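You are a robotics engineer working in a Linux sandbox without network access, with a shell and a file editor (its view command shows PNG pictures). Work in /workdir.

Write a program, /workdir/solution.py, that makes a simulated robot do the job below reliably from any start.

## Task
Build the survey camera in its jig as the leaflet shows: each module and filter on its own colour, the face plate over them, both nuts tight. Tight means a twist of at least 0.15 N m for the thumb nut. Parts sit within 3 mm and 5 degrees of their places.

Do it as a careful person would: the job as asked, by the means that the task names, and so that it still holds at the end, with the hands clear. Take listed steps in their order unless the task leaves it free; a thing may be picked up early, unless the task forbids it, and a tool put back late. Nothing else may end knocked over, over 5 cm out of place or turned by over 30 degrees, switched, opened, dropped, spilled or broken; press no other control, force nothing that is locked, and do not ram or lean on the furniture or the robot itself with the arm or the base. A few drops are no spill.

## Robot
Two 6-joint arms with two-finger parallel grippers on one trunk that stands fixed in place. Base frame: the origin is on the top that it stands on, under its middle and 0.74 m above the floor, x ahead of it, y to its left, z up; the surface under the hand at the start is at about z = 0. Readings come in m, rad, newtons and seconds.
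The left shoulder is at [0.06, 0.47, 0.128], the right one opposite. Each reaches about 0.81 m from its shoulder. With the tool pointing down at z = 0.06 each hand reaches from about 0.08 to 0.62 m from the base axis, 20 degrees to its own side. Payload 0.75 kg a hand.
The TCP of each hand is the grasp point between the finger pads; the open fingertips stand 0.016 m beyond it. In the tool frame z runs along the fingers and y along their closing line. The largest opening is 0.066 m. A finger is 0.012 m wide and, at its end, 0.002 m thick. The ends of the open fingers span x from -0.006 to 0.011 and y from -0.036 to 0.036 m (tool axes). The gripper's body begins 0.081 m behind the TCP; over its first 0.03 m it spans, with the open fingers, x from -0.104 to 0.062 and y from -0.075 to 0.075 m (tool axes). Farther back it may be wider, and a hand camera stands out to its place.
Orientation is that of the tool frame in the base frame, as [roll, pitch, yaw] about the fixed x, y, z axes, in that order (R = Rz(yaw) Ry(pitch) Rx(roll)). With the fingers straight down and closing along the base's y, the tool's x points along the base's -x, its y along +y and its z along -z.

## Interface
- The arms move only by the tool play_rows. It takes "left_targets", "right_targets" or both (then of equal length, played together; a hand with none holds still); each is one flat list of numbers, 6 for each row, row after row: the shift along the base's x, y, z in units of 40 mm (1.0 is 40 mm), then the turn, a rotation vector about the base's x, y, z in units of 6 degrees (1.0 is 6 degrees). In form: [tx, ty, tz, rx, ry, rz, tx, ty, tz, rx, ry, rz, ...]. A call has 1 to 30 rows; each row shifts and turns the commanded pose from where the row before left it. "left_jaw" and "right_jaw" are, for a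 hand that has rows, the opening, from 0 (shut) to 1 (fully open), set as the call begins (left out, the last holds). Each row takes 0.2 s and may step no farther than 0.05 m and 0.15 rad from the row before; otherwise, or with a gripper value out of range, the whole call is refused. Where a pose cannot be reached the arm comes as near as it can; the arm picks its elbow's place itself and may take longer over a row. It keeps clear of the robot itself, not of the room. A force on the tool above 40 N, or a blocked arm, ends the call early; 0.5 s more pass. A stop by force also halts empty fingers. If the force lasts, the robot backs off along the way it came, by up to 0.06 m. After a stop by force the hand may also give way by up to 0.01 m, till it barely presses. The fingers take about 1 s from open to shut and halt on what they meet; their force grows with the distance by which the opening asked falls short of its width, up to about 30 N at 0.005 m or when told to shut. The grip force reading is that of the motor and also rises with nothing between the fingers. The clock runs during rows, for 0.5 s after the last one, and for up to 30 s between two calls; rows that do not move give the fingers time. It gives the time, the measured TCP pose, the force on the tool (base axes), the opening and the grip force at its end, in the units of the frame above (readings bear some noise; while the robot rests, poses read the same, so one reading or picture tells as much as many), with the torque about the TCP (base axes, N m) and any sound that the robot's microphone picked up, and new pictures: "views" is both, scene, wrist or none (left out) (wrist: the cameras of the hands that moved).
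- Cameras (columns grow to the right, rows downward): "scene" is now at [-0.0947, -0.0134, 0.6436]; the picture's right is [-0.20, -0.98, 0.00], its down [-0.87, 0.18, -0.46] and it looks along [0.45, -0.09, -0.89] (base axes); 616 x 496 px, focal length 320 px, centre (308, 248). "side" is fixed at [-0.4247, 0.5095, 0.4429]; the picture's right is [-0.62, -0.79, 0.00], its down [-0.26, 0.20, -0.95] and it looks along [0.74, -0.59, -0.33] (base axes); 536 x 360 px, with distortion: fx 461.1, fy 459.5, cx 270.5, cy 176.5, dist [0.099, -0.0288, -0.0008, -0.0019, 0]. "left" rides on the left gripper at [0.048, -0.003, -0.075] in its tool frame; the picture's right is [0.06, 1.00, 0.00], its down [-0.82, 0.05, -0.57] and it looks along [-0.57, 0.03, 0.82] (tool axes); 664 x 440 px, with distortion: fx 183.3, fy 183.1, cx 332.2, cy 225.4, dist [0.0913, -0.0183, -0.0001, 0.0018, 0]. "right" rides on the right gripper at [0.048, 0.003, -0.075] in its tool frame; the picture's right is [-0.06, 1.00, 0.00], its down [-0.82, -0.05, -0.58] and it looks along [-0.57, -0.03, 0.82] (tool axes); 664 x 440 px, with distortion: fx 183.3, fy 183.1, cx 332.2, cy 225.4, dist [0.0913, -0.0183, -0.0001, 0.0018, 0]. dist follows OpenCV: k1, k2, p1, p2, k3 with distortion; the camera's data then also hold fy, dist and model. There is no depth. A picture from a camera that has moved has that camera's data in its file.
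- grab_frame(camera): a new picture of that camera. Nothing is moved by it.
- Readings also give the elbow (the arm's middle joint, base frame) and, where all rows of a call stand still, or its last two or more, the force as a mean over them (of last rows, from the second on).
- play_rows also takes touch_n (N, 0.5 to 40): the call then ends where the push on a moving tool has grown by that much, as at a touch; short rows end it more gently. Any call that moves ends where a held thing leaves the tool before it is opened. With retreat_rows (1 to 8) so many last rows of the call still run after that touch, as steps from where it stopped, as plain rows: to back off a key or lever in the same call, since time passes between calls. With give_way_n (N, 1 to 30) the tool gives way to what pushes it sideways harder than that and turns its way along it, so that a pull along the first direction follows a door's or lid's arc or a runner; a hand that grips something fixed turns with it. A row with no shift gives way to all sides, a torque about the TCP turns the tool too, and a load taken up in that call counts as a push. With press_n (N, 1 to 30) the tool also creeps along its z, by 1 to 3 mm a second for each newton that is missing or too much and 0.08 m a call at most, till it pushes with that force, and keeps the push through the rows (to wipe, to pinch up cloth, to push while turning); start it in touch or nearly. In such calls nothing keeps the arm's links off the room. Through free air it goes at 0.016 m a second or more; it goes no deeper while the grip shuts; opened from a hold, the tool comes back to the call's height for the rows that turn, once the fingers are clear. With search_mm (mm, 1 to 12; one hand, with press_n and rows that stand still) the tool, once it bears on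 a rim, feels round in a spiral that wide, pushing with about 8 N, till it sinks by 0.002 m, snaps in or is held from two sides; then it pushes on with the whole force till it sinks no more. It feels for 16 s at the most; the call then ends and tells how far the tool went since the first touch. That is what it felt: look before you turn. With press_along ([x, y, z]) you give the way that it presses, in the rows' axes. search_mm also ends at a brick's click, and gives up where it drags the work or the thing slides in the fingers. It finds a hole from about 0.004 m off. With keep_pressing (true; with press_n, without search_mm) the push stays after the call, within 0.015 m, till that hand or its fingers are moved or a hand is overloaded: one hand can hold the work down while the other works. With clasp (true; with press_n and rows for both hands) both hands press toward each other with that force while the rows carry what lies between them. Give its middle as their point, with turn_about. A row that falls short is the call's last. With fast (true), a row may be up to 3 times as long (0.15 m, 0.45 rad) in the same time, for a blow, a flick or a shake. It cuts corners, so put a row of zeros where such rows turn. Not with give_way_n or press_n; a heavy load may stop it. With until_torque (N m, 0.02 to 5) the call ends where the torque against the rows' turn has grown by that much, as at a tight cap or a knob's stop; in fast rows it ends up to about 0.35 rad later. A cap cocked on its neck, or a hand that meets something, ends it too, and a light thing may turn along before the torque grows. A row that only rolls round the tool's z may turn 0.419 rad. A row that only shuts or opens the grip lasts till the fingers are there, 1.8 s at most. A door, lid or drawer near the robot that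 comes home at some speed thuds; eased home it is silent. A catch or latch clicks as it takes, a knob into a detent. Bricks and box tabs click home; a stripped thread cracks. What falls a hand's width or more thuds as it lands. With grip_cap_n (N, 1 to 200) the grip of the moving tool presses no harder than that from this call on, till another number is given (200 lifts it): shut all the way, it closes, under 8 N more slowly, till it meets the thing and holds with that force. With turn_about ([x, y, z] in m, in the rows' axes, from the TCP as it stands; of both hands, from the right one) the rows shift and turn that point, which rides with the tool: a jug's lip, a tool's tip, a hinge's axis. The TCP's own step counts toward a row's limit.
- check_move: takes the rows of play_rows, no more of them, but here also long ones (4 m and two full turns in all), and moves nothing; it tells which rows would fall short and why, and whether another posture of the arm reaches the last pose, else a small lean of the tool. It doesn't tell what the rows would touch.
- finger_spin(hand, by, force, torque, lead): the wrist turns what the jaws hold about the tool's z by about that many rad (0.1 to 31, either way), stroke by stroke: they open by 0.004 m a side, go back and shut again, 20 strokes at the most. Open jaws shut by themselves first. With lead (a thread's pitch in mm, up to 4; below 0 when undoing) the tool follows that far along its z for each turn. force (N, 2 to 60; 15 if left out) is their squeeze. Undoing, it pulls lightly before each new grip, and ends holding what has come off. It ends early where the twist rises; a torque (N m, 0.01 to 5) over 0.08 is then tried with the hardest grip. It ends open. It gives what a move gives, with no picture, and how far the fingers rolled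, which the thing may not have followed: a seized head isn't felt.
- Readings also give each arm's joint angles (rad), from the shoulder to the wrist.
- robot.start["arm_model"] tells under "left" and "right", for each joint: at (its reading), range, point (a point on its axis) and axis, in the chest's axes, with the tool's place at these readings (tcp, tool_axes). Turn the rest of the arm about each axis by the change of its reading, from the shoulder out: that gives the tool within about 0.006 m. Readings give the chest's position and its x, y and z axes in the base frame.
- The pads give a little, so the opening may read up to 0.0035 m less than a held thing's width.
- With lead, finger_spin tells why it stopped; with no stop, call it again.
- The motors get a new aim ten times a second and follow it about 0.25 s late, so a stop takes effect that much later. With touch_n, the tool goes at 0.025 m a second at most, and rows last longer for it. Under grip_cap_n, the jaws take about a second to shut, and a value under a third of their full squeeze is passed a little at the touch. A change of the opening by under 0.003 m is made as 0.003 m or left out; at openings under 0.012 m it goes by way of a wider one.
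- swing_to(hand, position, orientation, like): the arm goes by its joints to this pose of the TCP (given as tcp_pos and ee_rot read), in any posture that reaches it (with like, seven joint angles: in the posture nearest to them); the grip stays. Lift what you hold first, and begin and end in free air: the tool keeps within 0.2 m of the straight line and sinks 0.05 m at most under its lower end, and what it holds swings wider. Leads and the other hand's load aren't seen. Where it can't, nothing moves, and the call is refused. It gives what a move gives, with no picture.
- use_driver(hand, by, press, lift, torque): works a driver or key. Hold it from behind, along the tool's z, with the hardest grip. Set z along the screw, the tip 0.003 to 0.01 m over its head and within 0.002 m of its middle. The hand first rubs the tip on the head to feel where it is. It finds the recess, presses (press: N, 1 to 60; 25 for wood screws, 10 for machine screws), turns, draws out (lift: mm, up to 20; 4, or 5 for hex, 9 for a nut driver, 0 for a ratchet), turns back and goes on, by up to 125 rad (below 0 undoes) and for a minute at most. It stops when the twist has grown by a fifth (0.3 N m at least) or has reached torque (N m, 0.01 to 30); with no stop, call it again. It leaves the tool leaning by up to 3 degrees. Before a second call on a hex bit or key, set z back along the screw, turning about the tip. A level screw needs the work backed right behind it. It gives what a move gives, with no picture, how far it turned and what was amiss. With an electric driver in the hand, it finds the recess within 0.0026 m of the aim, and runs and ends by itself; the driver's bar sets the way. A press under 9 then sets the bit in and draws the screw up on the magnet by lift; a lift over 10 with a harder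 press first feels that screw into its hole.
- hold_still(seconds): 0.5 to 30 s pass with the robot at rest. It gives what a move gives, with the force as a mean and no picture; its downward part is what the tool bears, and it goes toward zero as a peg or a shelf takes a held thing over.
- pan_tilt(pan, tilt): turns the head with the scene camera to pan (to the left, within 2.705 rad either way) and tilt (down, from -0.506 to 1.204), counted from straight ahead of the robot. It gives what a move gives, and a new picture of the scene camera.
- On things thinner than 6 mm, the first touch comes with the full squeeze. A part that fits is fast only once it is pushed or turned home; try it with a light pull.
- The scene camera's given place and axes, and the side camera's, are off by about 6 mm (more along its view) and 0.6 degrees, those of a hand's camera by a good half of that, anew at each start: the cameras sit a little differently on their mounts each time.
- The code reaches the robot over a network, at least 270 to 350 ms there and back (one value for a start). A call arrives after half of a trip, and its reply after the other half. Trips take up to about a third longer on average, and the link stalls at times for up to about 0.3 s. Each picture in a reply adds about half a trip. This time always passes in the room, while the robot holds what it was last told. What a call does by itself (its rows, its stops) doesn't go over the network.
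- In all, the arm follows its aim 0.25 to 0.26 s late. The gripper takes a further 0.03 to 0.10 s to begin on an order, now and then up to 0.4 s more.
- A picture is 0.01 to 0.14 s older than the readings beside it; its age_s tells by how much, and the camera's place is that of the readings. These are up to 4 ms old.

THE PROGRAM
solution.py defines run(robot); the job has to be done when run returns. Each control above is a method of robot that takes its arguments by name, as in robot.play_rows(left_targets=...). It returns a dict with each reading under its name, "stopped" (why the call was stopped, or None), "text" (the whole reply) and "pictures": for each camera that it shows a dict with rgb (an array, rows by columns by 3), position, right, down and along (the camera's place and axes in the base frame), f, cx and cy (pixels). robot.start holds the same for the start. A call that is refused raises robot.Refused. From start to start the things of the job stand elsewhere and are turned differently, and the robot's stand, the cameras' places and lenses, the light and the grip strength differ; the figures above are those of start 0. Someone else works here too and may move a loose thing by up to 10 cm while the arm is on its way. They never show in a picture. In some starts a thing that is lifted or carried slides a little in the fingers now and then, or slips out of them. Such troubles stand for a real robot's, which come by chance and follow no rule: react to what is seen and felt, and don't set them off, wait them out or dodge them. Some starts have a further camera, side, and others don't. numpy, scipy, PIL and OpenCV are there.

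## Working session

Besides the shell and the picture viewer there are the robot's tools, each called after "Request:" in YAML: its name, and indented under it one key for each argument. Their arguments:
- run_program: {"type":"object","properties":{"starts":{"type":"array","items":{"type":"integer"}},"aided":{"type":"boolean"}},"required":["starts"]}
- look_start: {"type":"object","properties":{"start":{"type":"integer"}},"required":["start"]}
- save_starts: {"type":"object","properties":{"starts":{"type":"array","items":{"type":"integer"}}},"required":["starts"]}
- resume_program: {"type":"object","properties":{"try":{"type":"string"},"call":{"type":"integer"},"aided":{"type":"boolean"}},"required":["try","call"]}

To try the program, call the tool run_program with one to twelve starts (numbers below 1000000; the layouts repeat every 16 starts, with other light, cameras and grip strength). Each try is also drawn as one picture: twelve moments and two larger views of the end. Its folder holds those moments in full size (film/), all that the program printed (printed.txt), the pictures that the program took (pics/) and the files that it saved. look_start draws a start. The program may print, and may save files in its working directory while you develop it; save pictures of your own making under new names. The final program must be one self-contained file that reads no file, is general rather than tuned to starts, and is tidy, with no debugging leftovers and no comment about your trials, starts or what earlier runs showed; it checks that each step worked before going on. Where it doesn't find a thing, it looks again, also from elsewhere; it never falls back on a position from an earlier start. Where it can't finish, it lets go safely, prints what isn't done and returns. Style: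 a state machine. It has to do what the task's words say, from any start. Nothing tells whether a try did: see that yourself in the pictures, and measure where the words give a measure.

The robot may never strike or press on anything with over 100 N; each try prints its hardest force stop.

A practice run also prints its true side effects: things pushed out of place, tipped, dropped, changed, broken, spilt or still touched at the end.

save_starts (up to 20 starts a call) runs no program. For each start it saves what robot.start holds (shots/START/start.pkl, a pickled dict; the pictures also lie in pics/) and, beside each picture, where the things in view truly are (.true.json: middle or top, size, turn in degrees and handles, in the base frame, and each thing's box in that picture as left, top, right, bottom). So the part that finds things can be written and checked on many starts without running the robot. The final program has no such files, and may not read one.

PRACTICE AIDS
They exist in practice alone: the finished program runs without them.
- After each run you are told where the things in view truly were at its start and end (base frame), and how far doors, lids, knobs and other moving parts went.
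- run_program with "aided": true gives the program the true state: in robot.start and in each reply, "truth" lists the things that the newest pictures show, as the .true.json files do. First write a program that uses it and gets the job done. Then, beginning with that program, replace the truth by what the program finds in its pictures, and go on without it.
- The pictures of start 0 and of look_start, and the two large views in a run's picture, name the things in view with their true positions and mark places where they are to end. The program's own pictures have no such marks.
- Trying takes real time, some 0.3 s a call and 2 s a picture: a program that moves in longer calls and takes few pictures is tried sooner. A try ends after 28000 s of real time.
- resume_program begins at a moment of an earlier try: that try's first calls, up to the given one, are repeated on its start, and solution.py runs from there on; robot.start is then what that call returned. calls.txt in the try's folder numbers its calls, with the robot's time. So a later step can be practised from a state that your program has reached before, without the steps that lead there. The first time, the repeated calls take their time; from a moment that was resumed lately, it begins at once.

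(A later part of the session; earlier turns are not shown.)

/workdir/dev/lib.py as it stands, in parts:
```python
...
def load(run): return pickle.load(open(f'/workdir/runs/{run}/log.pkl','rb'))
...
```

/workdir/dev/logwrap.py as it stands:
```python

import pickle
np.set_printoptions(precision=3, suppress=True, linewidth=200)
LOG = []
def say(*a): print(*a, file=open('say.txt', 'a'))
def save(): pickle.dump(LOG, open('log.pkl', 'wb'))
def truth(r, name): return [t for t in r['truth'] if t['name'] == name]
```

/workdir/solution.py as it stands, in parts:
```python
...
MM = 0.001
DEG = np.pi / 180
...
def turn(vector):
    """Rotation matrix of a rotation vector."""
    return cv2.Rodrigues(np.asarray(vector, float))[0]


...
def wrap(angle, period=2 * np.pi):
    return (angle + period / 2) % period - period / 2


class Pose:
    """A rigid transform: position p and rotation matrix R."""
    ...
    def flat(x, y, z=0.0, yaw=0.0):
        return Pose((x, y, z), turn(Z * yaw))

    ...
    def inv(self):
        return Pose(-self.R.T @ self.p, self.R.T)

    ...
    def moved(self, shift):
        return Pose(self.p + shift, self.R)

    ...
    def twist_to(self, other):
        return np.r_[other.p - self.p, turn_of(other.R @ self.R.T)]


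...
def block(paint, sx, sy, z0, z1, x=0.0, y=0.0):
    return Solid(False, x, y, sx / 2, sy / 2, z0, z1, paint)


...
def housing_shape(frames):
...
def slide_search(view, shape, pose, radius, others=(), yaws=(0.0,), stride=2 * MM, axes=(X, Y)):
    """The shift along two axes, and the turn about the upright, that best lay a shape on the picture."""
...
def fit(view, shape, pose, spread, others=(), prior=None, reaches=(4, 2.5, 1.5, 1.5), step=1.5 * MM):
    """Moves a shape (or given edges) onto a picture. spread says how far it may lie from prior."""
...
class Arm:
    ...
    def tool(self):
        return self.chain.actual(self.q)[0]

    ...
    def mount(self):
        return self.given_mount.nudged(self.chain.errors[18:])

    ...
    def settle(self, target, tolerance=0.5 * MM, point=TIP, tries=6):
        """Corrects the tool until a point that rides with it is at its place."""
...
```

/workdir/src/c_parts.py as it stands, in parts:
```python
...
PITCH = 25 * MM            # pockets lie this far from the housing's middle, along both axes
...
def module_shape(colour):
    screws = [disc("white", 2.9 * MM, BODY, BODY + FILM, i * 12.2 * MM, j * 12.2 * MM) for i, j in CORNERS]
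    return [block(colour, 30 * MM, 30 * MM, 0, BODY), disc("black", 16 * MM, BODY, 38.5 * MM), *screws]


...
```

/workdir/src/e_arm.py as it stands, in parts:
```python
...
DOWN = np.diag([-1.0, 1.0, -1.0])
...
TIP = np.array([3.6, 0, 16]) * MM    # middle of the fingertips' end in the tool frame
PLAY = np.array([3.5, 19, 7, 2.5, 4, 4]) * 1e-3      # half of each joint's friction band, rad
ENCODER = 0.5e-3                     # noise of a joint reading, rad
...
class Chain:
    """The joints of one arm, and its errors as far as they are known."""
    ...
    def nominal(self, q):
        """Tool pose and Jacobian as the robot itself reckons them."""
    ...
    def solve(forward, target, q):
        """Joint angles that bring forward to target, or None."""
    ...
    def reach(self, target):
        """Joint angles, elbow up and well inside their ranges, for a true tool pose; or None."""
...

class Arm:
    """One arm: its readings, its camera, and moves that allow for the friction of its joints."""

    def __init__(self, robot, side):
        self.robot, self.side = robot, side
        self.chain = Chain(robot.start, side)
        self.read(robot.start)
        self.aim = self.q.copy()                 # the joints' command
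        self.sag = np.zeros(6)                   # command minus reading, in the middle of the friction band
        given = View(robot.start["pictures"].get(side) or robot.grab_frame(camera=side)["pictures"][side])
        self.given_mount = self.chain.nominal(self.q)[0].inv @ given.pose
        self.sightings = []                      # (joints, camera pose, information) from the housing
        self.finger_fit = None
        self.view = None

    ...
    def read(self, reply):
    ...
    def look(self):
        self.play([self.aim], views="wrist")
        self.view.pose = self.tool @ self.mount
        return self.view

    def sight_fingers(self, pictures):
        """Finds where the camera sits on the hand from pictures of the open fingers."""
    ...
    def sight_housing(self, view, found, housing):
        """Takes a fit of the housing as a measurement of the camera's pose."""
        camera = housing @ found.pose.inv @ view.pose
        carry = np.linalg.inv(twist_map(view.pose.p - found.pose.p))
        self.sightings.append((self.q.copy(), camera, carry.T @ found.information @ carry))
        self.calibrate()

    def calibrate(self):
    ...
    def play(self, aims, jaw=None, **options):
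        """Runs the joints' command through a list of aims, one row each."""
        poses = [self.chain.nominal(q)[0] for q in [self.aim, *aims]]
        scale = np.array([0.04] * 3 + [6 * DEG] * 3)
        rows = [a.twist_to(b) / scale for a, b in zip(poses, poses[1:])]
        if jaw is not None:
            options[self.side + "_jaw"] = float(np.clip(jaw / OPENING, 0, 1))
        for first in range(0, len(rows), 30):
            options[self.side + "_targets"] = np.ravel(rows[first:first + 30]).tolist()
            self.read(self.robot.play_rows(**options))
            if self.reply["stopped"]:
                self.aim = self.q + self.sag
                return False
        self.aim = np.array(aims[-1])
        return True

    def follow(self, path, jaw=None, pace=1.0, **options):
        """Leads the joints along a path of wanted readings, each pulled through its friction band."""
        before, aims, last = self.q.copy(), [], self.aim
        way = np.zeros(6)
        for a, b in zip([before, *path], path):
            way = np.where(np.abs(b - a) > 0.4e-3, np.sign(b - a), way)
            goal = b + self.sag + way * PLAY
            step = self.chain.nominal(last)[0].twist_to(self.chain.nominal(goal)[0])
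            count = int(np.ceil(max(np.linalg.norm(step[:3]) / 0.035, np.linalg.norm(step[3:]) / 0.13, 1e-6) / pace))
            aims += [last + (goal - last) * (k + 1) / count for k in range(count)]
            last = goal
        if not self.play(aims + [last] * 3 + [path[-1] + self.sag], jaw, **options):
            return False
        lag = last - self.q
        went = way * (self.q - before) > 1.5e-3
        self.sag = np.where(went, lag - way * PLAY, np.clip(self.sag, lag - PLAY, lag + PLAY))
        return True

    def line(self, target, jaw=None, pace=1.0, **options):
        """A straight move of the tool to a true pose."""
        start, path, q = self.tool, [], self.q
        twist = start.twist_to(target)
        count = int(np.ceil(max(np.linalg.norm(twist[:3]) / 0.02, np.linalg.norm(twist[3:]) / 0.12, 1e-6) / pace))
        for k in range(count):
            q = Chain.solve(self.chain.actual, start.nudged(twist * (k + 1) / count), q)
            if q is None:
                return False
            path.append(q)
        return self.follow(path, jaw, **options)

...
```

```bash
cd /workdir && cat runs/007_start1/say.txt | head -42
```

```text
cal -150 0.45709863481563306 0.9402173913043478 692 [ -0.123  -5.653  -4.132 -15.74  -14.798 -38.379] [ 5.489 18.693 -1.962 -0.226 14.993  1.752]
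cal -80 0.7534263237811523 0.9607046070460704 709 [-0.558  0.066 -0.193 -4.551  4.959 -0.236] [ -2.155  -2.312  11.32    0.585 -20.162   2.067]
cal 0 0.8369257962533442 0.9634146341463414 711 [-0.473 -0.146  0.086 -0.335 -1.89  -0.184] [  8.002   0.895  -0.69  -12.473  -4.441  13.326]
cal 50 0.8547494019790264 0.9681620839363242 669 [-0.184 -0.195  0.014 -5.197 -1.588 -1.036] [  1.581   6.357 -10.155  -9.525  13.787   0.742]
True
[-3.007  3.768 -3.135  4.532 27.441 26.582  0.    -8.081  0.11   0.026  1.313 -0.     3.998 -0.512 -0.259  0.14   0.001  0.189 -0.631 -0.679 -3.923 -4.291 -1.687 -7.473]
0 0 want [  42.2  134.5  -87.9    8.8  -57.2 -991.6] qerr [ -1.4  -9.1  14.4   9.4 -14.3  -7.9] sag [ -3.  -8. -15.   4.   8.  -1.] err [ -1.6   0.4  -0.  -12.3   2.1  -2.8]
0 1 want [  1.4   9.1 -14.5  -9.4  14.3   7.9] qerr [ 1.5 -0.5  0.3 -1.6  4.2  8.5] sag [ -5.  -8. -15.   6.   4. -10.] err [-0.8  0.5  0.1  4.1  1.   6.4]
0 2 want [-1.5  0.5 -0.3  1.6 -4.2 -8.5] qerr [-0.2  2.5 -1.4 -1.9  0.1 -2.2] sag [ -4. -10. -15.   8.   4.  -8.] err [ 0.5  0.  -0.7  2.  -0.8 -2.7]
0 3 want [ 0.2 -2.5  1.4  1.9 -0.1  2.2] qerr [-0.   2.3 -2.5  2.2  0.1  1.5] sag [ -4. -12. -13.   5.   4.  -9.] err [ 0.  -0.8 -0.3 -1.2  1.6  2.3]
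0 4 want [ 0.  -2.3  2.5 -2.2 -0.1 -1.5] qerr [-0.6  1.3 -2.9 -3.  -1.4 -2.2] sag [ -4. -14. -10.   8.   4.  -7.] err [ 1.3 -0.5  0.2 -0.9 -4.  -2.7]
   vision 0.9335142469470827 [ 1.29 -0.61 -0.02  0.42 -4.04 -3.16] read [ 1.36 -0.6   0.26 -2.22 -3.79 -2.6 ] 38.7
   vision 0.9362279511533242 [ 1.44 -0.56  0.36 -1.48 -4.58 -2.74] read [ 1.53 -0.44  0.65 -2.6  -3.98 -2.47] 43.8
1 0 want [-37.  -75.3  76.6   2.1   2.8 213.5] qerr [-0.6 -5.3  0.4  2.  -1.2  2.2] sag [ -4.  -8. -10.   6.   5.  -9.] err [ 0.1 -0.3  2.1 -6.  -2.1  3.5]
1 1 want [ 0.6  5.3 -0.4 -2.   1.2 -2.2] qerr [-0.6  1.6  0.7 -2.  -0.5 -3.1] sag [ -3. -10. -10.   8.   6.  -6.] err [ 0.4  0.5 -0.8  2.5 -0.5 -3.2]
1 2 want [ 0.6 -1.5 -0.7  2.   0.5  3.1] qerr [-0.6 -4.6  1.  -0.2  0.1 -1.7] sag [ -3.  -5. -11.   9.   6.  -4.] err [ 0.1  0.3  1.6 -2.7 -2.2 -1.1]
1 3 want [ 0.6  4.6 -1.   0.2 -0.2  1.7] qerr [1.9 0.9 1.  1.3 2.1 1.3] sag [ -4.  -6. -12.   9.   6.  -6.] err [-1.3  0.  -0.7  2.5  3.4 -0.1]
1 4 want [-1.9 -0.9 -1.1 -1.3 -2.1 -1.3] qerr [-1.2 -0.1  0.6  0.3 -1.7  0.2] sag [ -3.  -6. -13.   8.   7.  -6.] err [ 0.5  0.1 -0.1 -1.2 -0.5  1.6]
   vision 0.9295392953929539 [ 0.46  0.05 -0.29  0.36  0.69  1.02] read [ 0.39  0.2  -0.19 -1.04 -0.38  1.6 ] 54.9
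   vision 0.9295392953929539 [ 0.21  0.6  -0.43 -1.39  2.74  1.23] read [-0.02  0.59 -0.45 -0.96  1.3   1.82] 60.3
2 0 want [   5.6  -11.3    0.1   -1.9   11.3 -249.2] qerr [-0.   1.6 -1.   3.1  6.7 -1.9] sag [ -3.  -8. -13.   5.   1.  -4.] err [-1.1  0.5 -0.4  4.2  6.7 -0.7]
2 1 want [ 0.  -1.6  1.  -3.1 -6.7  1.8] qerr [ 0.2  1.  -0.6 -3.3 -6.7  7.6] sag [ -3.  -9. -12.   8.   7. -12.] err [ 1.3 -0.9 -0.2 -3.3 -6.2  6.2]
2 2 want [-0.2 -0.9  0.6  3.3  6.7 -7.6] qerr [-0.5 -1.6  0.1  3.9  3.7 -9.5] sag [ -3.  -7. -12.   5.   4.  -2.] err [-0.8  0.3  0.6 -0.4  4.2 -7.5]
2 3 want [ 0.5  1.6 -0.1 -3.9 -3.7  9.5] qerr [ 0.2  1.1  0.5 -2.9 -4.2 -0.2] sag [ -3.  -8. -12.   7.   8.  -2.] err [ 0.7 -0.3 -0.6 -0.5 -3.6 -1.5]
2 4 want [-0.2 -1.1 -0.5  2.9  4.2  0.2] qerr [ 0.2  0.3 -1.5  2.8  3.1  3.4] sag [ -3.  -9. -11.   5.   5.  -2.] err [-0.6 -0.2  0.3 -0.   3.2  4.2]
   vision 0.9225543478260869 [-0.15 -0.62  0.16 -4.81  1.95  3.68] read [-0.14 -0.67  0.32 -2.11  0.66  4.09] 71.4
   vision 0.9293478260869565 [-0.54 -0.72  0.05 -3.04 -0.39  3.24] read [-0.5  -0.73  0.23 -3.41  0.82  4.08] 76.5
3 0 want [  41.8   99.8 -144.9   -2.8   47.5   99.1] qerr [ 0.  -0.6  4.9 -1.7 -2.   1.9] sag [ -3.  -8. -16.   6.   7.  -4.] err [-0.3  1.1 -1.1  2.8 -0.   1.3]
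3 1 want [-0.   0.6 -5.   1.7  2.  -1.9] qerr [-0.4  1.7 -3.7  1.9  1.   1.8] sag [ -3. -10. -12.   4.   6.  -6.] err [ 0.3 -0.8  0.3 -1.8  0.9  2.9]
3 2 want [ 0.4 -1.7  3.7 -1.9 -1.  -1.8] qerr [-0.5  1.1 -1.2 -1.8 -4.3 -2.1] sag [ -3. -11. -11.   6.  10.  -4.] err [ 1.1 -0.7 -0.2 -2.7 -3.8 -2.2]
3 3 want [ 0.5 -1.1  1.2  1.7  4.3  2.1] qerr [ 0.9  0.9  0.6 -0.7  4.8 -1.2] sag [ -3. -12. -12.   7.   5.  -3.] err [-0.9  0.8 -0.6  5.7  3.1 -2.3]
3 4 want [-0.9 -1.  -0.6  0.7 -4.8  1.2] qerr [ 0.6 -3.4 -0.  -0.1 -4.1  3.7] sag [ -3.  -8. -12.   7.   9.  -6.] err [ 0.3 -0.9  1.5 -6.2 -4.3  3.1]
   vision 0.9510869565217391 [-0.25 -1.24  1.17 -0.29 -7.87  1.12] read [ 0.04 -1.06  1.51 -4.7  -6.17  1.01] 87.5
   vision 0.9497282608695652 [-0.7  -0.99  1.01  0.49 -6.05  0.18] read [-0.65 -0.78  1.33 -3.07 -4.73  0.87] 92.7
4 0 want [-29.9 -37.9  94.    2.4 -51.   54.6] qerr [ 2.8  4.5 -1.9  1.4  2.8  1.3] sag [ -6. -13. -10.   6.   6.  -8.] err [-1.3 -0.7 -1.4  3.7  4.2 -1. ]
4 1 want [-2.8 -4.5  1.9 -1.4 -2.8 -1.3] qerr [-2.3 -1.7  0.8 -1.4 -3.6 -1.3] sag [ -4. -11. -11.   7.  10.  -6.] err [ 1.3  0.3  0.5 -2.9 -3.7  0.4]
4 2 want [ 2.3  1.7 -0.8  1.4  3.6  1.3] qerr [-0.1 -1.8  1.1  0.1  4.7 -1.1] sag [ -4.  -9. -12.   7.   5.  -5.] err [-0.7  1.   0.4  3.3  2.5 -0.9]
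4 3 want [ 0.1  1.8 -1.2 -0.1 -4.7  1.1] qerr [-0.4  0.2  0.6  0.6  0.9  2. ] sag [ -4.  -9. -12.   7.   4.  -7.] err [-0.2  0.3 -0.2  1.   1.4  2.7]
4 4 want [ 0.4 -0.1 -0.6 -0.6 -0.9 -2. ] qerr [-0.1 -0.1 -0.2  0.5 -4.3 -4.3] sag [ -4.  -9. -12.   6.   9.  -3.] err [ 0.5 -0.8  0.1 -4.  -2.3 -4. ]
   vision 0.9483695652173914 [ 0.48 -0.85 -0.03 -2.3  -0.3  -4.37] read [ 0.48 -0.65  0.07 -3.96 -2.28 -3.95] 103.6
   vision 0.9483695652173914 [ 0.35 -0.49 -0.08 -2.63 -1.37 -4.17] read [ 0.32 -0.3  -0.05 -4.2  -2.5  -3.91] 108.8
5 0 want [ 38.2  20.6 -58.5  -0.4  42.7 120.6] qerr [ 0.3  3.5 -5.8 -1.9 10.8 -1.5] sag [ -4. -13.  -6.   8.  -2.  -1.] err [-0.1  0.6  0.1  8.1  3.2 -2.5]
```

```bash
cd /workdir && python3 - <<'E'
s=open('src/e_arm.py').read()
a=s.index('    def follow(self')
b=s.index('    def line(self')
s=s[:a]+'''    def anchor(self):
        """Makes the robot's command and the aim kept here agree again."""
        pose = self.chain.nominal(self.aim)[0]
        self.read(self.robot.swing_to(hand=self.side, position=pose.p.tolist(), like=np.insert(self.q, 2, 0).tolist(),
                                      orientation=Rotation.from_matrix(pose.R).as_euler("xyz").tolist()))

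    def follow(self, path, jaw=None, pace=1.0, **options):
        """Leads the joints along a path of wanted readings, each pulled through its friction band."""
        before, aims, last = self.q.copy(), [], self.aim
        way = np.zeros(6)
        for a, b in zip([before, *path], path):
            way = np.where(np.abs(b - a) > 0.4e-3, np.sign(b - a), way)
            goal = b + self.friction.lag(way)
            step = self.chain.nominal(last)[0].twist_to(self.chain.nominal(goal)[0])
            count = int(np.ceil(max(np.linalg.norm(step[:3]) / 0.035, np.linalg.norm(step[3:]) / 0.13, 1e-6) / pace))
            aims += [last + (goal - last) * (k + 1) / count for k in range(count)]
            last = goal
        if not self.play(aims + [last] * 3 + [path[-1] + self.friction.lag(0)], jaw, **options):
            return False
        self.friction.learn(way, self.q - before, last - self.q)
        return True

'''+s[b:]
s=s.replace('''        self.sag = np.zeros(6)                   # command minus reading, in the middle of the friction band
''','''        self.friction = Friction()
''').replace('self.aim = self.q + self.sag','self.aim = self.q + self.friction.lag(0)')
s=s.replace('''class Arm:
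''','''class Friction:
    """How far each joint trails its command: a steady sag, plus or minus the play of its friction."""

    def __init__(self):
        self.state = np.c_[np.zeros(6), PLAY]
        self.spread = np.array([np.diag([8e-3, 0.3 * play]) ** 2 for play in PLAY])

    def lag(self, way):
        return self.state[:, 0] + way * self.state[:, 1]

    def learn(self, way, went, lag):
        self.spread[:, 0, 0] += min(6e-3, 0.3e-3 + 0.02 * np.linalg.norm(went[:5])) ** 2
        self.spread[:, 1, 1] += (0.03 * PLAY) ** 2
        surprise = lag - self.lag(way)
        for j in np.flatnonzero((way * went > 1.5e-3) | (way * surprise > 0)):
            slope = np.array([1, way[j]])
            noise = min(5e-3, 1e-3 + 0.015 * abs(went[j]))
            gain = self.spread[j] @ slope / (slope @ self.spread[j] @ slope + noise ** 2)
            self.state[j] += gain * surprise[j]
            self.spread[j] -= np.outer(gain, slope @ self.spread[j])
        self.state[:, 1] = np.clip(self.state[:, 1], 0.2 * PLAY, 2.5 * PLAY)


class Arm:
''')
s=s.replace('PLAY = np.array([3.5, 19, 7, 2.5, 4, 4]) * 1e-3 ','PLAY = np.array([2, 18, 4, 1.5, 2.2, 2]) * 1e-3 ')
open('src/e_arm.py','w').write(s)
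E
cat > dev/common.py <<'E'
def tp(x,y,z,yaw=0,tilt=0): return Pose((x,y,z), turn(Z*yaw*DEG)@turn(-Y*tilt*DEG)@DOWN)
def r1(x, k=1000): return np.round(np.asarray(x)*k, 1)
def setup(robot):
    H = np.array(truth(robot.start, 'camera housing')[0]['centre']); H = Pose.flat(H[0], H[1])
    A = {h: Arm(robot, h) for h in ('left', 'right')}
    for h, s in (('left', 1), ('right', -1)):
        t = A[h].reply['time']; A[h].anchor(); say('anchor', A[h].reply['time']-t, A[h].reply['text'][:200])
        A[h].follow([A[h].chain.reach(tp(.3, .47*s, .22))])
    return H, A
HS = housing_shape(('blue', 'green', 'red', 'purple'))
def calib(a, H):
    s = 1 if a.side == 'left' else -1; pics = []
    for yaw in (-150, -80, 0, 50):
        d = turn(Z*yaw*s*DEG)@X
        q = a.chain.reach(tp(H.p[0]+d[0]*.025, H.p[1]+d[1]*.025+s*.01, .11, yaw*s))
        a.follow([q]); v = a.look(); pics.append(v.rgb)
        p, sc = slide_search(v, HS, H, .03 if not a.sightings else .012)
        f = fit(v, HS, p, [.02]*3+[.1]*3, reaches=(5, 4, 3, 2, 1.5, 1.5))
        say('cal', yaw, round(sc,2), round(f.share,2), f.count, r1(H.twist_to(f.pose)), r1(a.q-q), r1(a.friction.state.T).tolist())
        a.sight_housing(v, f, H); LOG.append(('cal', a.side, a.q.copy(), a.reply, f.pose.p, f.pose.R))
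    say(a.sight_fingers(pics)); a.calibrate(); say(r1(a.chain.errors))
E
cat > dev/e4.py <<'E'
def go(robot):
    H, A = setup(robot)
    a = A['left' if H.p[1] > 0 else 'right']; calib(a, H)
    rng = np.random.default_rng(0)
    for i in range(8):
        T = tp(H.p[0]+.02+rng.uniform(-.005, .005), H.p[1]+rng.uniform(-.02, .02), .085+rng.uniform(-.01, .01), rng.uniform(-10, 10))
        for k in range(5):
            q0 = a.q.copy(); qd = Chain.solve(a.chain.actual, T, a.q)
            a.line(T); say(i, k, 'want', r1(qd-q0), 'qerr', r1(a.q-qd), 'err', r1(T.twist_to(a.tool)))
        say(r1(a.friction.state.T).tolist())
E
cat src/[a-e]_*.py dev/logwrap.py dev/common.py dev/e4.py > solution.py
```

```text
(no output)
```

Request:
run_program:
  starts: [4]
  aided: true

```text
start 4: the program crashed; ended at 0 s after 0 calls; force stops 0; side effects: none; picture: runs/008_start4/film.png
truly, at the start (base frame, m): blue camera module middle [0.136, 0.086, 0.02], turned -6.0 degrees; blue lens filter middle [0.402, -0.002, 0.009], turned 34.0 degrees; green camera module middle [0.237, 0.265, 0.02], turned -104.0 degrees; green lens filter middle [0.458, -0.156, 0.009], turned 167.0 degrees; red camera module middle [0.321, 0.255, 0.02], turned 106.0 degrees; red lens filter middle [0.441, 0.071, 0.009], turned -166.0 degrees; purple camera module middle [0.233, 0.421, 0.02], turned -101.0 degrees; purple lens filter middle [0.311, -0.143, 0.009], turned 89.0 degrees; face plate middle [0.253, -0.362, 0.013], turned 11.0 degrees; thumb nut middle [0.284, 0.202, 0.011], turned 61.0 degrees; thumb nut middle [0.158, 0.188, 0.011], turned 167.0 degrees; camera housing middle [0.288, 0.02, 0.032], turned -90.0 degrees; leaflet middle [0.626, -0.002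, 0.133], turned -84.0 degrees; torch middle [0.663, 0.54, 0.022], turned -94.0 degrees
truly, at the end (base frame, m): blue camera module middle [0.136, 0.086, 0.02], turned -6.0 degrees; blue lens filter middle [0.402, -0.002, 0.009], turned 34.0 degrees; green camera module middle [0.237, 0.265, 0.02], turned -104.0 degrees; green lens filter middle [0.458, -0.156, 0.009], turned 167.0 degrees; red camera module middle [0.321, 0.255, 0.02], turned 106.0 degrees; red lens filter middle [0.441, 0.071, 0.009], turned -166.0 degrees; purple camera module middle [0.233, 0.421, 0.02], turned -101.0 degrees; purple lens filter middle [0.311, -0.143, 0.009], turned 89.0 degrees; face plate middle [0.253, -0.362, 0.013], turned 11.0 degrees; thumb nut middle [0.284, 0.202, 0.011], turned 61.0 degrees; thumb nut middle [0.158, 0.188, 0.011], turned 167.0 degrees; camera housing middle [0.288, 0.02, 0.032], turned -90.0 degrees; leaflet middle [0.626, -0.002, 0.133], turned -84.0 degrees; torch middle [0.663, 0.54, 0.022], turned -94.0 degrees
Traceback (most recent call last):
KeyError: 'run'
```

```bash
cd /workdir && cat runs/008_start4/say.txt
```

```text
cat: runs/008_start4/say.txt: No such file or directory
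```

```bash
cd /workdir && wc solution.py && grep -n "^def run\|^def go" solution.py
```

```text
  700  4119 32060 solution.py
691:def go(robot):
```

```bash
cd /workdir && ls -la dev/logwrap.py dev/common.py; cat dev/logwrap.py; sed -n 660,672p solution.py
```

```text
-rw-r--r-- 1 agent agent 1323 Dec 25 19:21 dev/common.py
-rw-r--r-- 1 agent agent  261 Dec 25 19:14 dev/logwrap.py

import pickle
np.set_printoptions(precision=3, suppress=True, linewidth=200)
LOG = []
def say(*a): print(*a, file=open('say.txt', 'a'))
def save(): pickle.dump(LOG, open('log.pkl', 'wb'))
def truth(r, name): return [t for t in r['truth'] if t['name'] == name]
                return False
        return False


import pickle
np.set_printoptions(precision=3, suppress=True, linewidth=200)
LOG = []
def say(*a): print(*a, file=open('say.txt', 'a'))
def save(): pickle.dump(LOG, open('log.pkl', 'wb'))
def truth(r, name): return [t for t in r['truth'] if t['name'] == name]
def tp(x,y,z,yaw=0,tilt=0): return Pose((x,y,z), turn(Z*yaw*DEG)@turn(-Y*tilt*DEG)@DOWN)
def r1(x, k=1000): return np.round(np.asarray(x)*k, 1)
def setup(robot):
```

```bash
cd /workdir && cat >> dev/logwrap.py <<'E'
def run(robot):
    try: go(robot)
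    finally: save()
E
cat >> src/c_parts.py <<'E'


def finger_shape(opening):
    """The two fingers in the tool frame, a little generous; edges that they hide are left out."""
    shape = []
    for back in np.arange(0, 64, 8) * MM:
        far = back + 8 * MM
        x0, x1 = -2.5 * MM - 0.36 * far, 9.7 * MM + 0.2 * far
        y0, y1 = opening / 2 - 0.5 * MM + 0.09 * back, opening / 2 + 3 * MM + 0.5 * far
        for side in (-1, 1):
            shape.append(block("skip", x1 - x0, y1 - y0, 16 * MM - far, 16.5 * MM - back, (x0 + x1) / 2, side * (y0 + y1) / 2))
    return shape
E
cat >> dev/common.py <<'E'
def fingers(a): return (finger_shape(a.width), a.tool)
def brief(r, h='left'): return (r['time'], r['stopped'], r1(r[h+'_grip_width']), r[h+'_grip_force'], r[h+'_wrist_force'], r[h+'_torque'])
def tr(r, name):
    t = truth(r, name)
    return [(r1(x['centre']).tolist(), x.get('yaw'), x.get('tilt')) for x in t]
def pick(a, shape, P, yaw, tipz, x=3.6*MM, jaw=.05):
    R = turn(Z*yaw)@DOWN
    def at(P, z): return Pose(np.r_[P.p[:2], z]-R@np.array([x, 0, 16*MM]), R)
    up = a.tool; up.p[2] = max(up.p[2], .115); a.line(up)
    a.follow([a.chain.reach(at(P, .1))], jaw=jaw); a.line(at(P, .05)); v = a.look()
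    p, sc = slide_search(v, shape, P, .012); f = fit(v, shape, p, [.01, .01, .002, .01, .01, .1], [fingers(a)])
    say('pick fit', round(sc, 2), round(f.share, 2), f.count, r1(P.twist_to(f.pose))); LOG.append(('pre', a.tool.p, a.tool.R, a.mount.p, a.mount.R, a.reply))
    P = Pose.flat(*f.pose.p[:2], 0, f.pose.yaw)
    a.line(at(P, tipz+.004)); a.line(at(P, tipz)); a.settle(at(P, tipz), .8*MM); say('  at', r1(at(P, tipz).twist_to(a.tool)))
    a.play([a.aim]*2, jaw=0); say('  closed', brief(a.reply, a.side), r1(at(P, tipz).twist_to(a.tool)))
    held = a.tool.inv@P
    a.line(at(P, .09)); v = a.look(); LOG.append(('held', a.tool.p, a.tool.R, a.mount.p, a.mount.R, a.reply))
    f = fit(v, shape, a.tool@held, [.002]*3+[.03, .03, .03], [fingers(a)])
    say('  held', brief(a.reply, a.side), round(f.share, 2), f.count, r1((a.tool@held).twist_to(f.pose)), 'sig', r1(np.sqrt(np.diag(np.linalg.inv(f.information+np.eye(6)*1e-3)))))
    return a.tool.inv@f.pose
E
cat > dev/e5.py <<'E'
def go(robot):
    H, A = setup(robot)
    a = A['left']; calib(a, H)
    rng = np.random.default_rng(0)
    for i in range(3):
        T = tp(H.p[0]+.02+rng.uniform(-.005, .005), H.p[1]+rng.uniform(-.02, .02), .085+rng.uniform(-.01, .01), rng.uniform(-10, 10))
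        for k in range(4):
            q0 = a.q.copy(); qd = Chain.solve(a.chain.actual, T, a.q)
            a.line(T); say(i, k, 'want', r1(qd-q0), 'qerr', r1(a.q-qd), 'err', r1(T.twist_to(a.tool)))
        say(r1(a.friction.state.T).tolist())
    for colour, corner in (('red', (-1, 1)), ('green', (1, -1))):
        t = truth(robot.start, colour+' camera module')[0]; yaw = wrap(t['yaw']*DEG, 90*DEG)
        shape = module_shape(colour)
        held = pick(a, shape, Pose.flat(*t['centre'][:2], 0, yaw), yaw, .018)
        def over(z, dx=0, dy=0): return Pose.flat(H.p[0]+corner[0]*PITCH+dx, H.p[1]+corner[1]*PITCH+dy, z)@held.inv
        a.line(over(.075)); a.line(over(.036))
        for dx, dy in ((0, 0), (.001, 0), (0, .001), (.002, 0), (0, -.002), (.003, .002)):
            a.line(over(.033, dx, dy)); ok = a.settle(over(.033, dx, dy), .4*MM, held.p); v = a.look()
            f = fit(v, HS, H, [.002]*3+[.004]*3, [fingers(a), (shape, a.tool@held)]); g = fit(v, shape, a.tool@held, [.001]*3+[.01]*3, [fingers(a), (HS, H)])
            say('hover', dx, dy, ok, r1(over(.033).twist_to(a.tool)), 'H', round(f.share, 2), f.count, r1(H.twist_to(f.pose)), 'M', round(g.share, 2), r1((a.tool@held).twist_to(g.pose)))
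            LOG.append(('hover', a.tool.p, a.tool.R, a.mount.p, a.mount.R, a.reply))
            fs = (a.friction.state.copy(), a.friction.spread.copy())
            a.line(over(.020, dx, dy), pace=.15); say('   down', r1((a.tool@held).p-H.p), brief(a.reply))
            a.friction.state, a.friction.spread = fs
            a.look(); say('   ', tr(a.reply, colour+' camera module'))
            a.line(over(.036, dx, dy))
        a.line(over(.033, .002, .002)); a.settle(over(.033, .002, .002), .5*MM, held.p)
        t0 = a.reply['time']; a.play([a.aim]*3, press_n=15, search_mm=4); say('search', a.reply['time']-t0, r1((a.tool@held).p-H.p), a.reply['text'])
        a.look(); say('   ', r1((a.tool@held).p-H.p), tr(a.reply, colour+' camera module'), brief(a.reply))
        a.play([a.aim]*2, jaw=.038); say('   open', r1((a.tool@held).p-H.p), brief(a.reply))
        a.aim = a.q+a.friction.lag(0); a.anchor(); say('   anchored', r1((a.tool@held).p-H.p), brief(a.reply))
        a.line(a.tool.moved(Z*.05)); a.look(); say('   ', tr(a.reply, colour+' camera module'))
        LOG.append(('after', a.tool.p, a.tool.R, a.mount.p, a.mount.R, a.reply))
E
cat src/[a-e]_*.py dev/logwrap.py dev/common.py dev/e5.py > solution.py; python3 -c "
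import pickle;s=pickle.load(open('shots/4/start.pkl','rb'));print(s.keys()); import json; print(json.load(open(__import__('glob').glob('shots/4/pics/*scene.true.json')[0])))" | cut -c1-1500
```

```text
dict_keys(['stopped', 'text', 'time', 'left_tcp_pos', 'left_ee_rot', 'left_wrist_force', 'left_torque', 'left_grip_width', 'left_grip_force', 'left_joint angles', 'left_elbow', 'right_tcp_pos', 'right_ee_rot', 'right_wrist_force', 'right_torque', 'right_grip_width', 'right_grip_force', 'right_joint angles', 'right_elbow', 'chest position', 'chest axes', 'head pan, tilt', 'pictures', 'arm_model'])
{'time_s': 0.0, 'things': [{'name': 'blue camera module', 'centre': [0.136, 0.086, 0.02], 'size': [0.03, 0.03, 0.039], 'yaw': -6.0, 'tilt': 0, 'foot_top_z': [0.0, 0.039], 'box': [258, 293, 276, 312]}, {'name': 'blue lens filter', 'centre': [0.402, -0.002, 0.009], 'size': [0.029, 0.029, 0.018], 'yaw': 34.0, 'tilt': 0, 'foot_top_z': [0.0, 0.019], 'box': [304, 197, 316, 209]}, {'name': 'green camera module', 'centre': [0.237, 0.265, 0.02], 'size': [0.03, 0.03, 0.039], 'yaw': -104.0, 'tilt': 0, 'foot_top_z': [0.0, 0.039], 'box': [180, 249, 201, 269]}, {'name': 'green lens filter', 'centre': [0.458, -0.156, 0.009], 'size': [0.029, 0.029, 0.018], 'yaw': 167.0, 'tilt': 0, 'foot_top_z': [0.0, 0.019], 'box': [364, 180, 375, 191]}, {'name': 'red camera module', 'centre': [0.321, 0.255, 0.02], 'size': [0.03, 0.03, 0.039], 'yaw': 106.0, 'tilt': 0, 'foot_top_z': [0.0, 0.039], 'box': [193, 218, 210, 237]}, {'name': 'red lens filter', 'centre': [0.441, 0.071, 0.009], 'size': [0.029, 0.029, 0.018], 'yaw': -166.0, 'tilt': 0, 'foot_top_z': [0.0, 0.019], 'box': [276, 184, 288, 196]}, {'name': 'purple camera module', 'centre': [0.233, 0.421, 0.02], 'size': [0.03, 0.03, 0.039], 'yaw': -101.0, 'tilt':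 0, 'foot_top_z': [0.0, 0.039], 'box': [108, 251, 132, 270]}, {'name': 'purple lens filter', 'centre': [0.311, -0.143, 0.009], 'size': [0.029, 0.029, 0.018], 'yaw': 89.0, 'tilt': 0, 'foot_top_z': [0.0, 0.019], 'box': [363, 227, 376, 240]}, {'name': 'face plate', 'centre': [0.253, -0.362, 0.013], 'size
```

Request:
run_program:
  starts: [4]
  aided: true

```text
start 4: the program ran to its end; ended at 368 s after 165 calls; force stops 3, the hardest at 56 N; side effects: survey housing was pushed out of place; picture: runs/009_start4/film.png
truly, at the start (base frame, m): blue camera module middle [0.136, 0.086, 0.02], turned -6.0 degrees; blue lens filter middle [0.402, -0.002, 0.009], turned 34.0 degrees; green camera module middle [0.237, 0.265, 0.02], turned -104.0 degrees; green lens filter middle [0.458, -0.156, 0.009], turned 167.0 degrees; red camera module middle [0.321, 0.255, 0.02], turned 106.0 degrees; red lens filter middle [0.441, 0.071, 0.009], turned -166.0 degrees; purple camera module middle [0.233, 0.421, 0.02], turned -101.0 degrees; purple lens filter middle [0.311, -0.143, 0.009], turned 89.0 degrees; face plate middle [0.253, -0.362, 0.013], turned 11.0 degrees; thumb nut middle [0.284, 0.202, 0.011], turned 61.0 degrees; thumb nut middle [0.158, 0.188, 0.011], turned 167.0 degrees; camera housing middle [0.288, 0.02, 0.032], turned -90.0 degrees; leaflet middle [0.626, -0.002, 0.133], turned -84.0 degrees; torch middle [0.663, 0.54, 0.022], turned -94.0 degrees
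truly, at the end (base frame, m): blue camera module middle [0.136, 0.086, 0.02], turned -6.0 degrees; blue lens filter middle [0.402, -0.002, 0.009], turned 34.0 degrees; green camera module middle [0.237, 0.265, 0.02], turned -104.0 degrees; green lens filter middle [0.458, -0.156, 0.009], turned 167.0 degrees; red camera module middle [0.37, 0.28, 0.015], turned 105.0 degrees; red lens filter middle [0.441, 0.071, 0.009], turned -166.0 degrees; purple camera module middle [0.233, 0.421, 0.02], turned -101.0 degrees; purple lens filter middle [0.311, -0.143, 0.009], turned 89.0 degrees; face plate middle [0.253, -0.362, 0.013], turned 11.0 degrees; thumb nut middle [0.288, 0.204, 0.013], turned 61.0 degrees; thumb nut middle [0.158, 0.188, 0.011], turned 167.0 degrees; camera housing middle [0.316, 0.226, 0.038], turned -74.0 degrees; leaflet middle [0.626, -0.002, 0.133], turned -84.0 degrees; tablet computer middle [0.663, -0.5, 0.004], turned -86.0 degrees
```

```bash
cd /workdir && cut -c1-420 runs/009_start4/say.txt | head -70
```

```text
anchor 1.0 time: 1.0
left_tcp_pos: [0.3646, 0.4579, 0.2946]
left_ee_rot: [3.141, -0.009, 3.142]
left_wrist_force: [-0.6, -0.6, 2.2]
left_torque: [-0.05, -0.06, -0.01]
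left_grip_width: 0.066
left_grip_force: 0.0

anchor 4.6 time: 4.6
left_tcp_pos: [0.2997, 0.4696, 0.2182]
left_ee_rot: [3.141, -0.011, 3.14]
left_wrist_force: [-0.8, -0.1, 1.1]
left_torque: [0.03, 0.11, -0.01]
left_grip_width: 0.066
left_grip_force: 0.0
lef
cal -150 0.42 0.92 676 [  8.2  -4.7  -5.1   3.2 -58.9 -23.8] [-2.  23.5  0.   0.8  3.8  1.2] [[0.6, -17.7, -0.2, -0.8, -6.7, 0.5], [2.0, 12.7, 4.0, 1.5, 2.2, 2.0]]
cal -80 0.73 0.91 670 [-5.7  3.8  0.5  6.2 12.4  0.7] [ 0.4  8.   0.4 -2.8 -3.6  0.4] [[0.3, -23.5, 0.1, 1.6, -3.8, 0.3], [2.0, 11.3, 4.0, 1.5, 2.3, 2.0]]
cal 0 0.84 0.95 700 [-0.2 -0.2  0.4 -0.5  3.4 -1.1] [ 0.5 12.8  0.1  0.9 -1.2 -0.7] [[-0.0, -31.1, 0.2, 0.8, -2.7, 0.6], [2.0, 16.6, 4.0, 1.5, 2.2, 2.0]]
cal 50 0.85 0.96 648 [-0.1 -0.1  0.  -2.8  0.9 -0.2] [-2.1 -5.7  8.1  3.  -4.  -3.9] [[2.0, -27.2, -5.1, -2.0, 0.8, 2.7], [2.0, 16.3, 3.8, 1.5, 2.2, 2.0]]
True
[ -8.7  -2.8   1.9  40.   22.9   5.3   0.   -4.2  -0.3  -1.3  -2.1   0.    7.1   3.4   0.1  -0.4   1.2   0.5  -4.1  -0.8  -3.4   0.8 -11.2  -2.2]
0 0 want [   29.2   166.7  -176.2    -3.3    11.7 -1008.1] qerr [ 1.7 -3.  -0.5 -0.6  2.5  2.6] err [-0.8 -0.2  1.7 -0.7 -1.   0.8]
0 1 want [-1.7  3.   0.5  0.6 -2.5 -2.6] qerr [-0.9  0.5  0.  -4.   1.9 -0.9] err [ 0.9  0.9 -0.3  4.  -2.3 -0.8]
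0 2 want [ 0.9 -0.5 -0.1  4.  -1.9  0.9] qerr [ 0.6  0.2  0.5 -0.9 -4.1 -1. ] err [ 0.2 -0.7 -0.2 -2.7 -2.3 -1.8]
0 3 want [-0.6 -0.2 -0.5  0.9  4.1  1. ] qerr [ 0.4  0.  -0.5 -1.5  1.4  2.6] err [ 0.   0.2  0.1  1.5 -0.9  1.9]
[[0.6, -25.7, -4.7, 1.6, -1.6, 1.6], [1.8, 16.6, 3.8, 2.1, 1.9, 2.0]]
1 0 want [-27.4 -93.2 124.1   1.6 -32.1 219.3] qerr [ 0.4  4.6  0.6  3.5 -2.  -1.9] err [-0.8 -0.5 -2.5  1.2  4.6 -1.5]
1 1 want [-0.4 -4.6 -0.7 -3.5  2.   1.9] qerr [ 0.7 -0.6  7.9 -4.3 -8.2  5.3] err [ 0.2  0.6 -2.   1.2 -4.1  3.7]
1 2 want [-0.7  0.7 -7.9  4.3  8.2 -5.3] qerr [ 0.3 -1.2  2.3  0.1  0.6 -2.2] err [-0.5  0.5 -0.1  1.4  1.  -2.5]
1 3 want [-0.3  1.2 -2.3 -0.1 -0.6  2.2] qerr [ 0.5 -1.2 -3.5 -2.1  2.9 -1.1] err [ 0.3 -0.3  1.6 -0.6 -2.6 -2. ]
[[-0.4, -27.4, -10.6, 0.6, 3.8, -0.7], [1.8, 17.6, 5.1, 1.7, 2.9, 1.7]]
2 0 want [   3.3   -9.8    8.     2.     3.8 -248.7] qerr [ 1.3 -4.7  4.9 -0.9 -0.1  1.5] err [-0.9  0.7  0.9  0.5 -0.7  0. ]
2 1 want [-1.3  4.7 -4.8  0.9  0.1 -1.5] qerr [ 0.  -3.7 -6.3  0.   5.2 -0.6] err [ 0.3 -0.7  3.7 -4.3 -2.3 -0.6]
2 2 want [-0.   3.7  6.3 -0.  -5.2  0.7] qerr [-1.  -2.7 -4.6  1.8  2.6 -4.1] err [ 0.5 -0.6  2.7 -5.  -0.7 -2.7]
2 3 want [ 1.   2.8  4.6 -1.8 -2.6  4.1] qerr [-1.6 -2.1  2.9 -1.4 -0.9  3.7] err [ 0.7  1.   0.2  0.5 -1.3  5. ]
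[[-0.4, -23.4, -9.9, 1.7, 3.0, -0.0], [1.8, 18.8, 3.5, 1.6, 3.1, 1.9]]
pick fit 0.73 0.88 160 [ 2.8 -0.2 -2.8 -4.6 -8.1 -7.9]
  at [ 0.6 -0.2 -1.4  0.1  0.9 -2.1]
  closed (72.8, None, np.float64(28.9), 20.9, [2.1, -1.5, 0.4], [-0.09, -0.14, -0.04]) [ 0.6 -0.3 -1.2  0.1  0.8 -2.2]
  held (76.3, None, np.float64(0.0), 14.9, [-2.7, 1.4, -1.7], [-0.12, -0.15, 0.03]) 0.0 0 [0. 0. 0. 0. 0. 0.] sig [31622.8 31622.8 31622.8 31622.8 31622.8 31622.8]
hover 0 0 True [ 0.1  0.   0.4 -2.1  0.9 -1.7] H 0.91 192 [-0.2  0.1 -0.1 -2.6 -0.8 -0.5] M 0.31 [-0.4 -1.4 -1.   0.2 -1.4  5.7]
   down [-24.7  24.2  20.5] (94.4, None, np.float64(0.0), 15.0, [2.4, -7.3, -0.3], [0.16, 0.0, 0.05])
    [([356.0, 275.0, 15.0], 116.0, 90)]
hover 0.001 0 True [ 1.4 -0.4  0.8 -2.7  0.7  0.2] H 0.95 200 [-0.1  0.1 -0.1 -2.6 -0.7 -0.4] M 0.19 [ 0.  -0.6 -4.1  0.1 -4.4 -2.6]
   down [-24.1  24.9  20.2] (103.8, None, np.float64(0.0), 15.6, [0.9, -2.3, 0.1], [0.12, -0.02, 0.02])
    [([356.0, 275.0, 15.0], 116.0, 90)]
hover 0 0.001 True [-0.1  1.1 -0.6  1.4  2.7  0.5] H 0.96 199 [-0.1  0.2 -0.1 -1.5 -1.3 -0.2] M 0.08 [  1.2  -0.5  -1.7  -0.8  -6.7 -23.3]
   down [-25.3  26.9  19.7] (119.3, None, np.float64(0.0), 14.9, [0.0, -0.4, -0.7], [-0.04, -0.07, -0.02])
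    [([356.0, 275.0, 15.0], 116.0, 90)]
hover 0.002 0 True [ 1.6 -0.1 -0.1  0.7 -0.2 -1.5] H 0.95 202 [ 0.1 -0.1 -0.  -2.7 -1.8 -0.6] M 0.08 [-0.8 -1.3  0.1 -3.6 -1.8 13.3]
   down [-23.4  25.1  20.6] (128.6, None, np.float64(0.0), 14.7, [-3.1, 4.7, -1.8], [-0.17, -0.17, -0.02])
    [([356.0, 275.0, 15.0], 116.0, 90)]
hover 0 -0.002 False [-0.5 -1.5 -0.2  0.   3.   2. ] H 0.97 180 [-0.  -0.  -0.1 -2.8 -1.2  0.3] M 0.35 [ 0.2  0.1 -3.3 -3.8 -4.4  3.7]
   down [-25.1  23.4  18.8] (149.6, None, np.float64(0.0), 15.2, [-2.0, 4.6, -1.6], [-0.3, -0.18, -0.04])
    [([356.0, 275.0, 15.0], 116.0, 90)]
hover 0.003 0.002 False [ 2.4  1.6  0.7 -2.4  1.4  0.1] H 0.97 223 [-0.1  0.  -0.1 -1.1 -2.2 -0.4] M 0.08 [ 0.7 -0.6 -0.7 -0.2 -1.8 -6.4]
   down [-22.3  27.5  19.3] (170.7, None, np.float64(0.0), 14.8, [-2.0, 2.6, -2.8], [-0.26, -0.19, -0.01])
    [([356.0, 275.0, 15.0], 116.0, 90)]
search 20.099999999999994 [-24.3  25.8  -0.2] time: 196.0
left_tcp_pos: [0.2643, 0.0398, 0.0313]
left_ee_rot: [-3.105, 0.068, 3.128]
left_wrist_force: [11.1, -13.4, 10.5]
left_mean force: [0.18, -1.43, 10.52]
left_torque: [0.22, 0.14, 0.04]
left_grip_width: 0.0
left_grip_force: 15.3
left_joint angles: [1.147, 0.496, 0.0, 1.536, -0.052, 1.049, 1.155]
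left_elbow: [0.1401, 0.2918, 0.3639]
right_tcp_pos: [0.2986, -0.4711, 0.2176]
```

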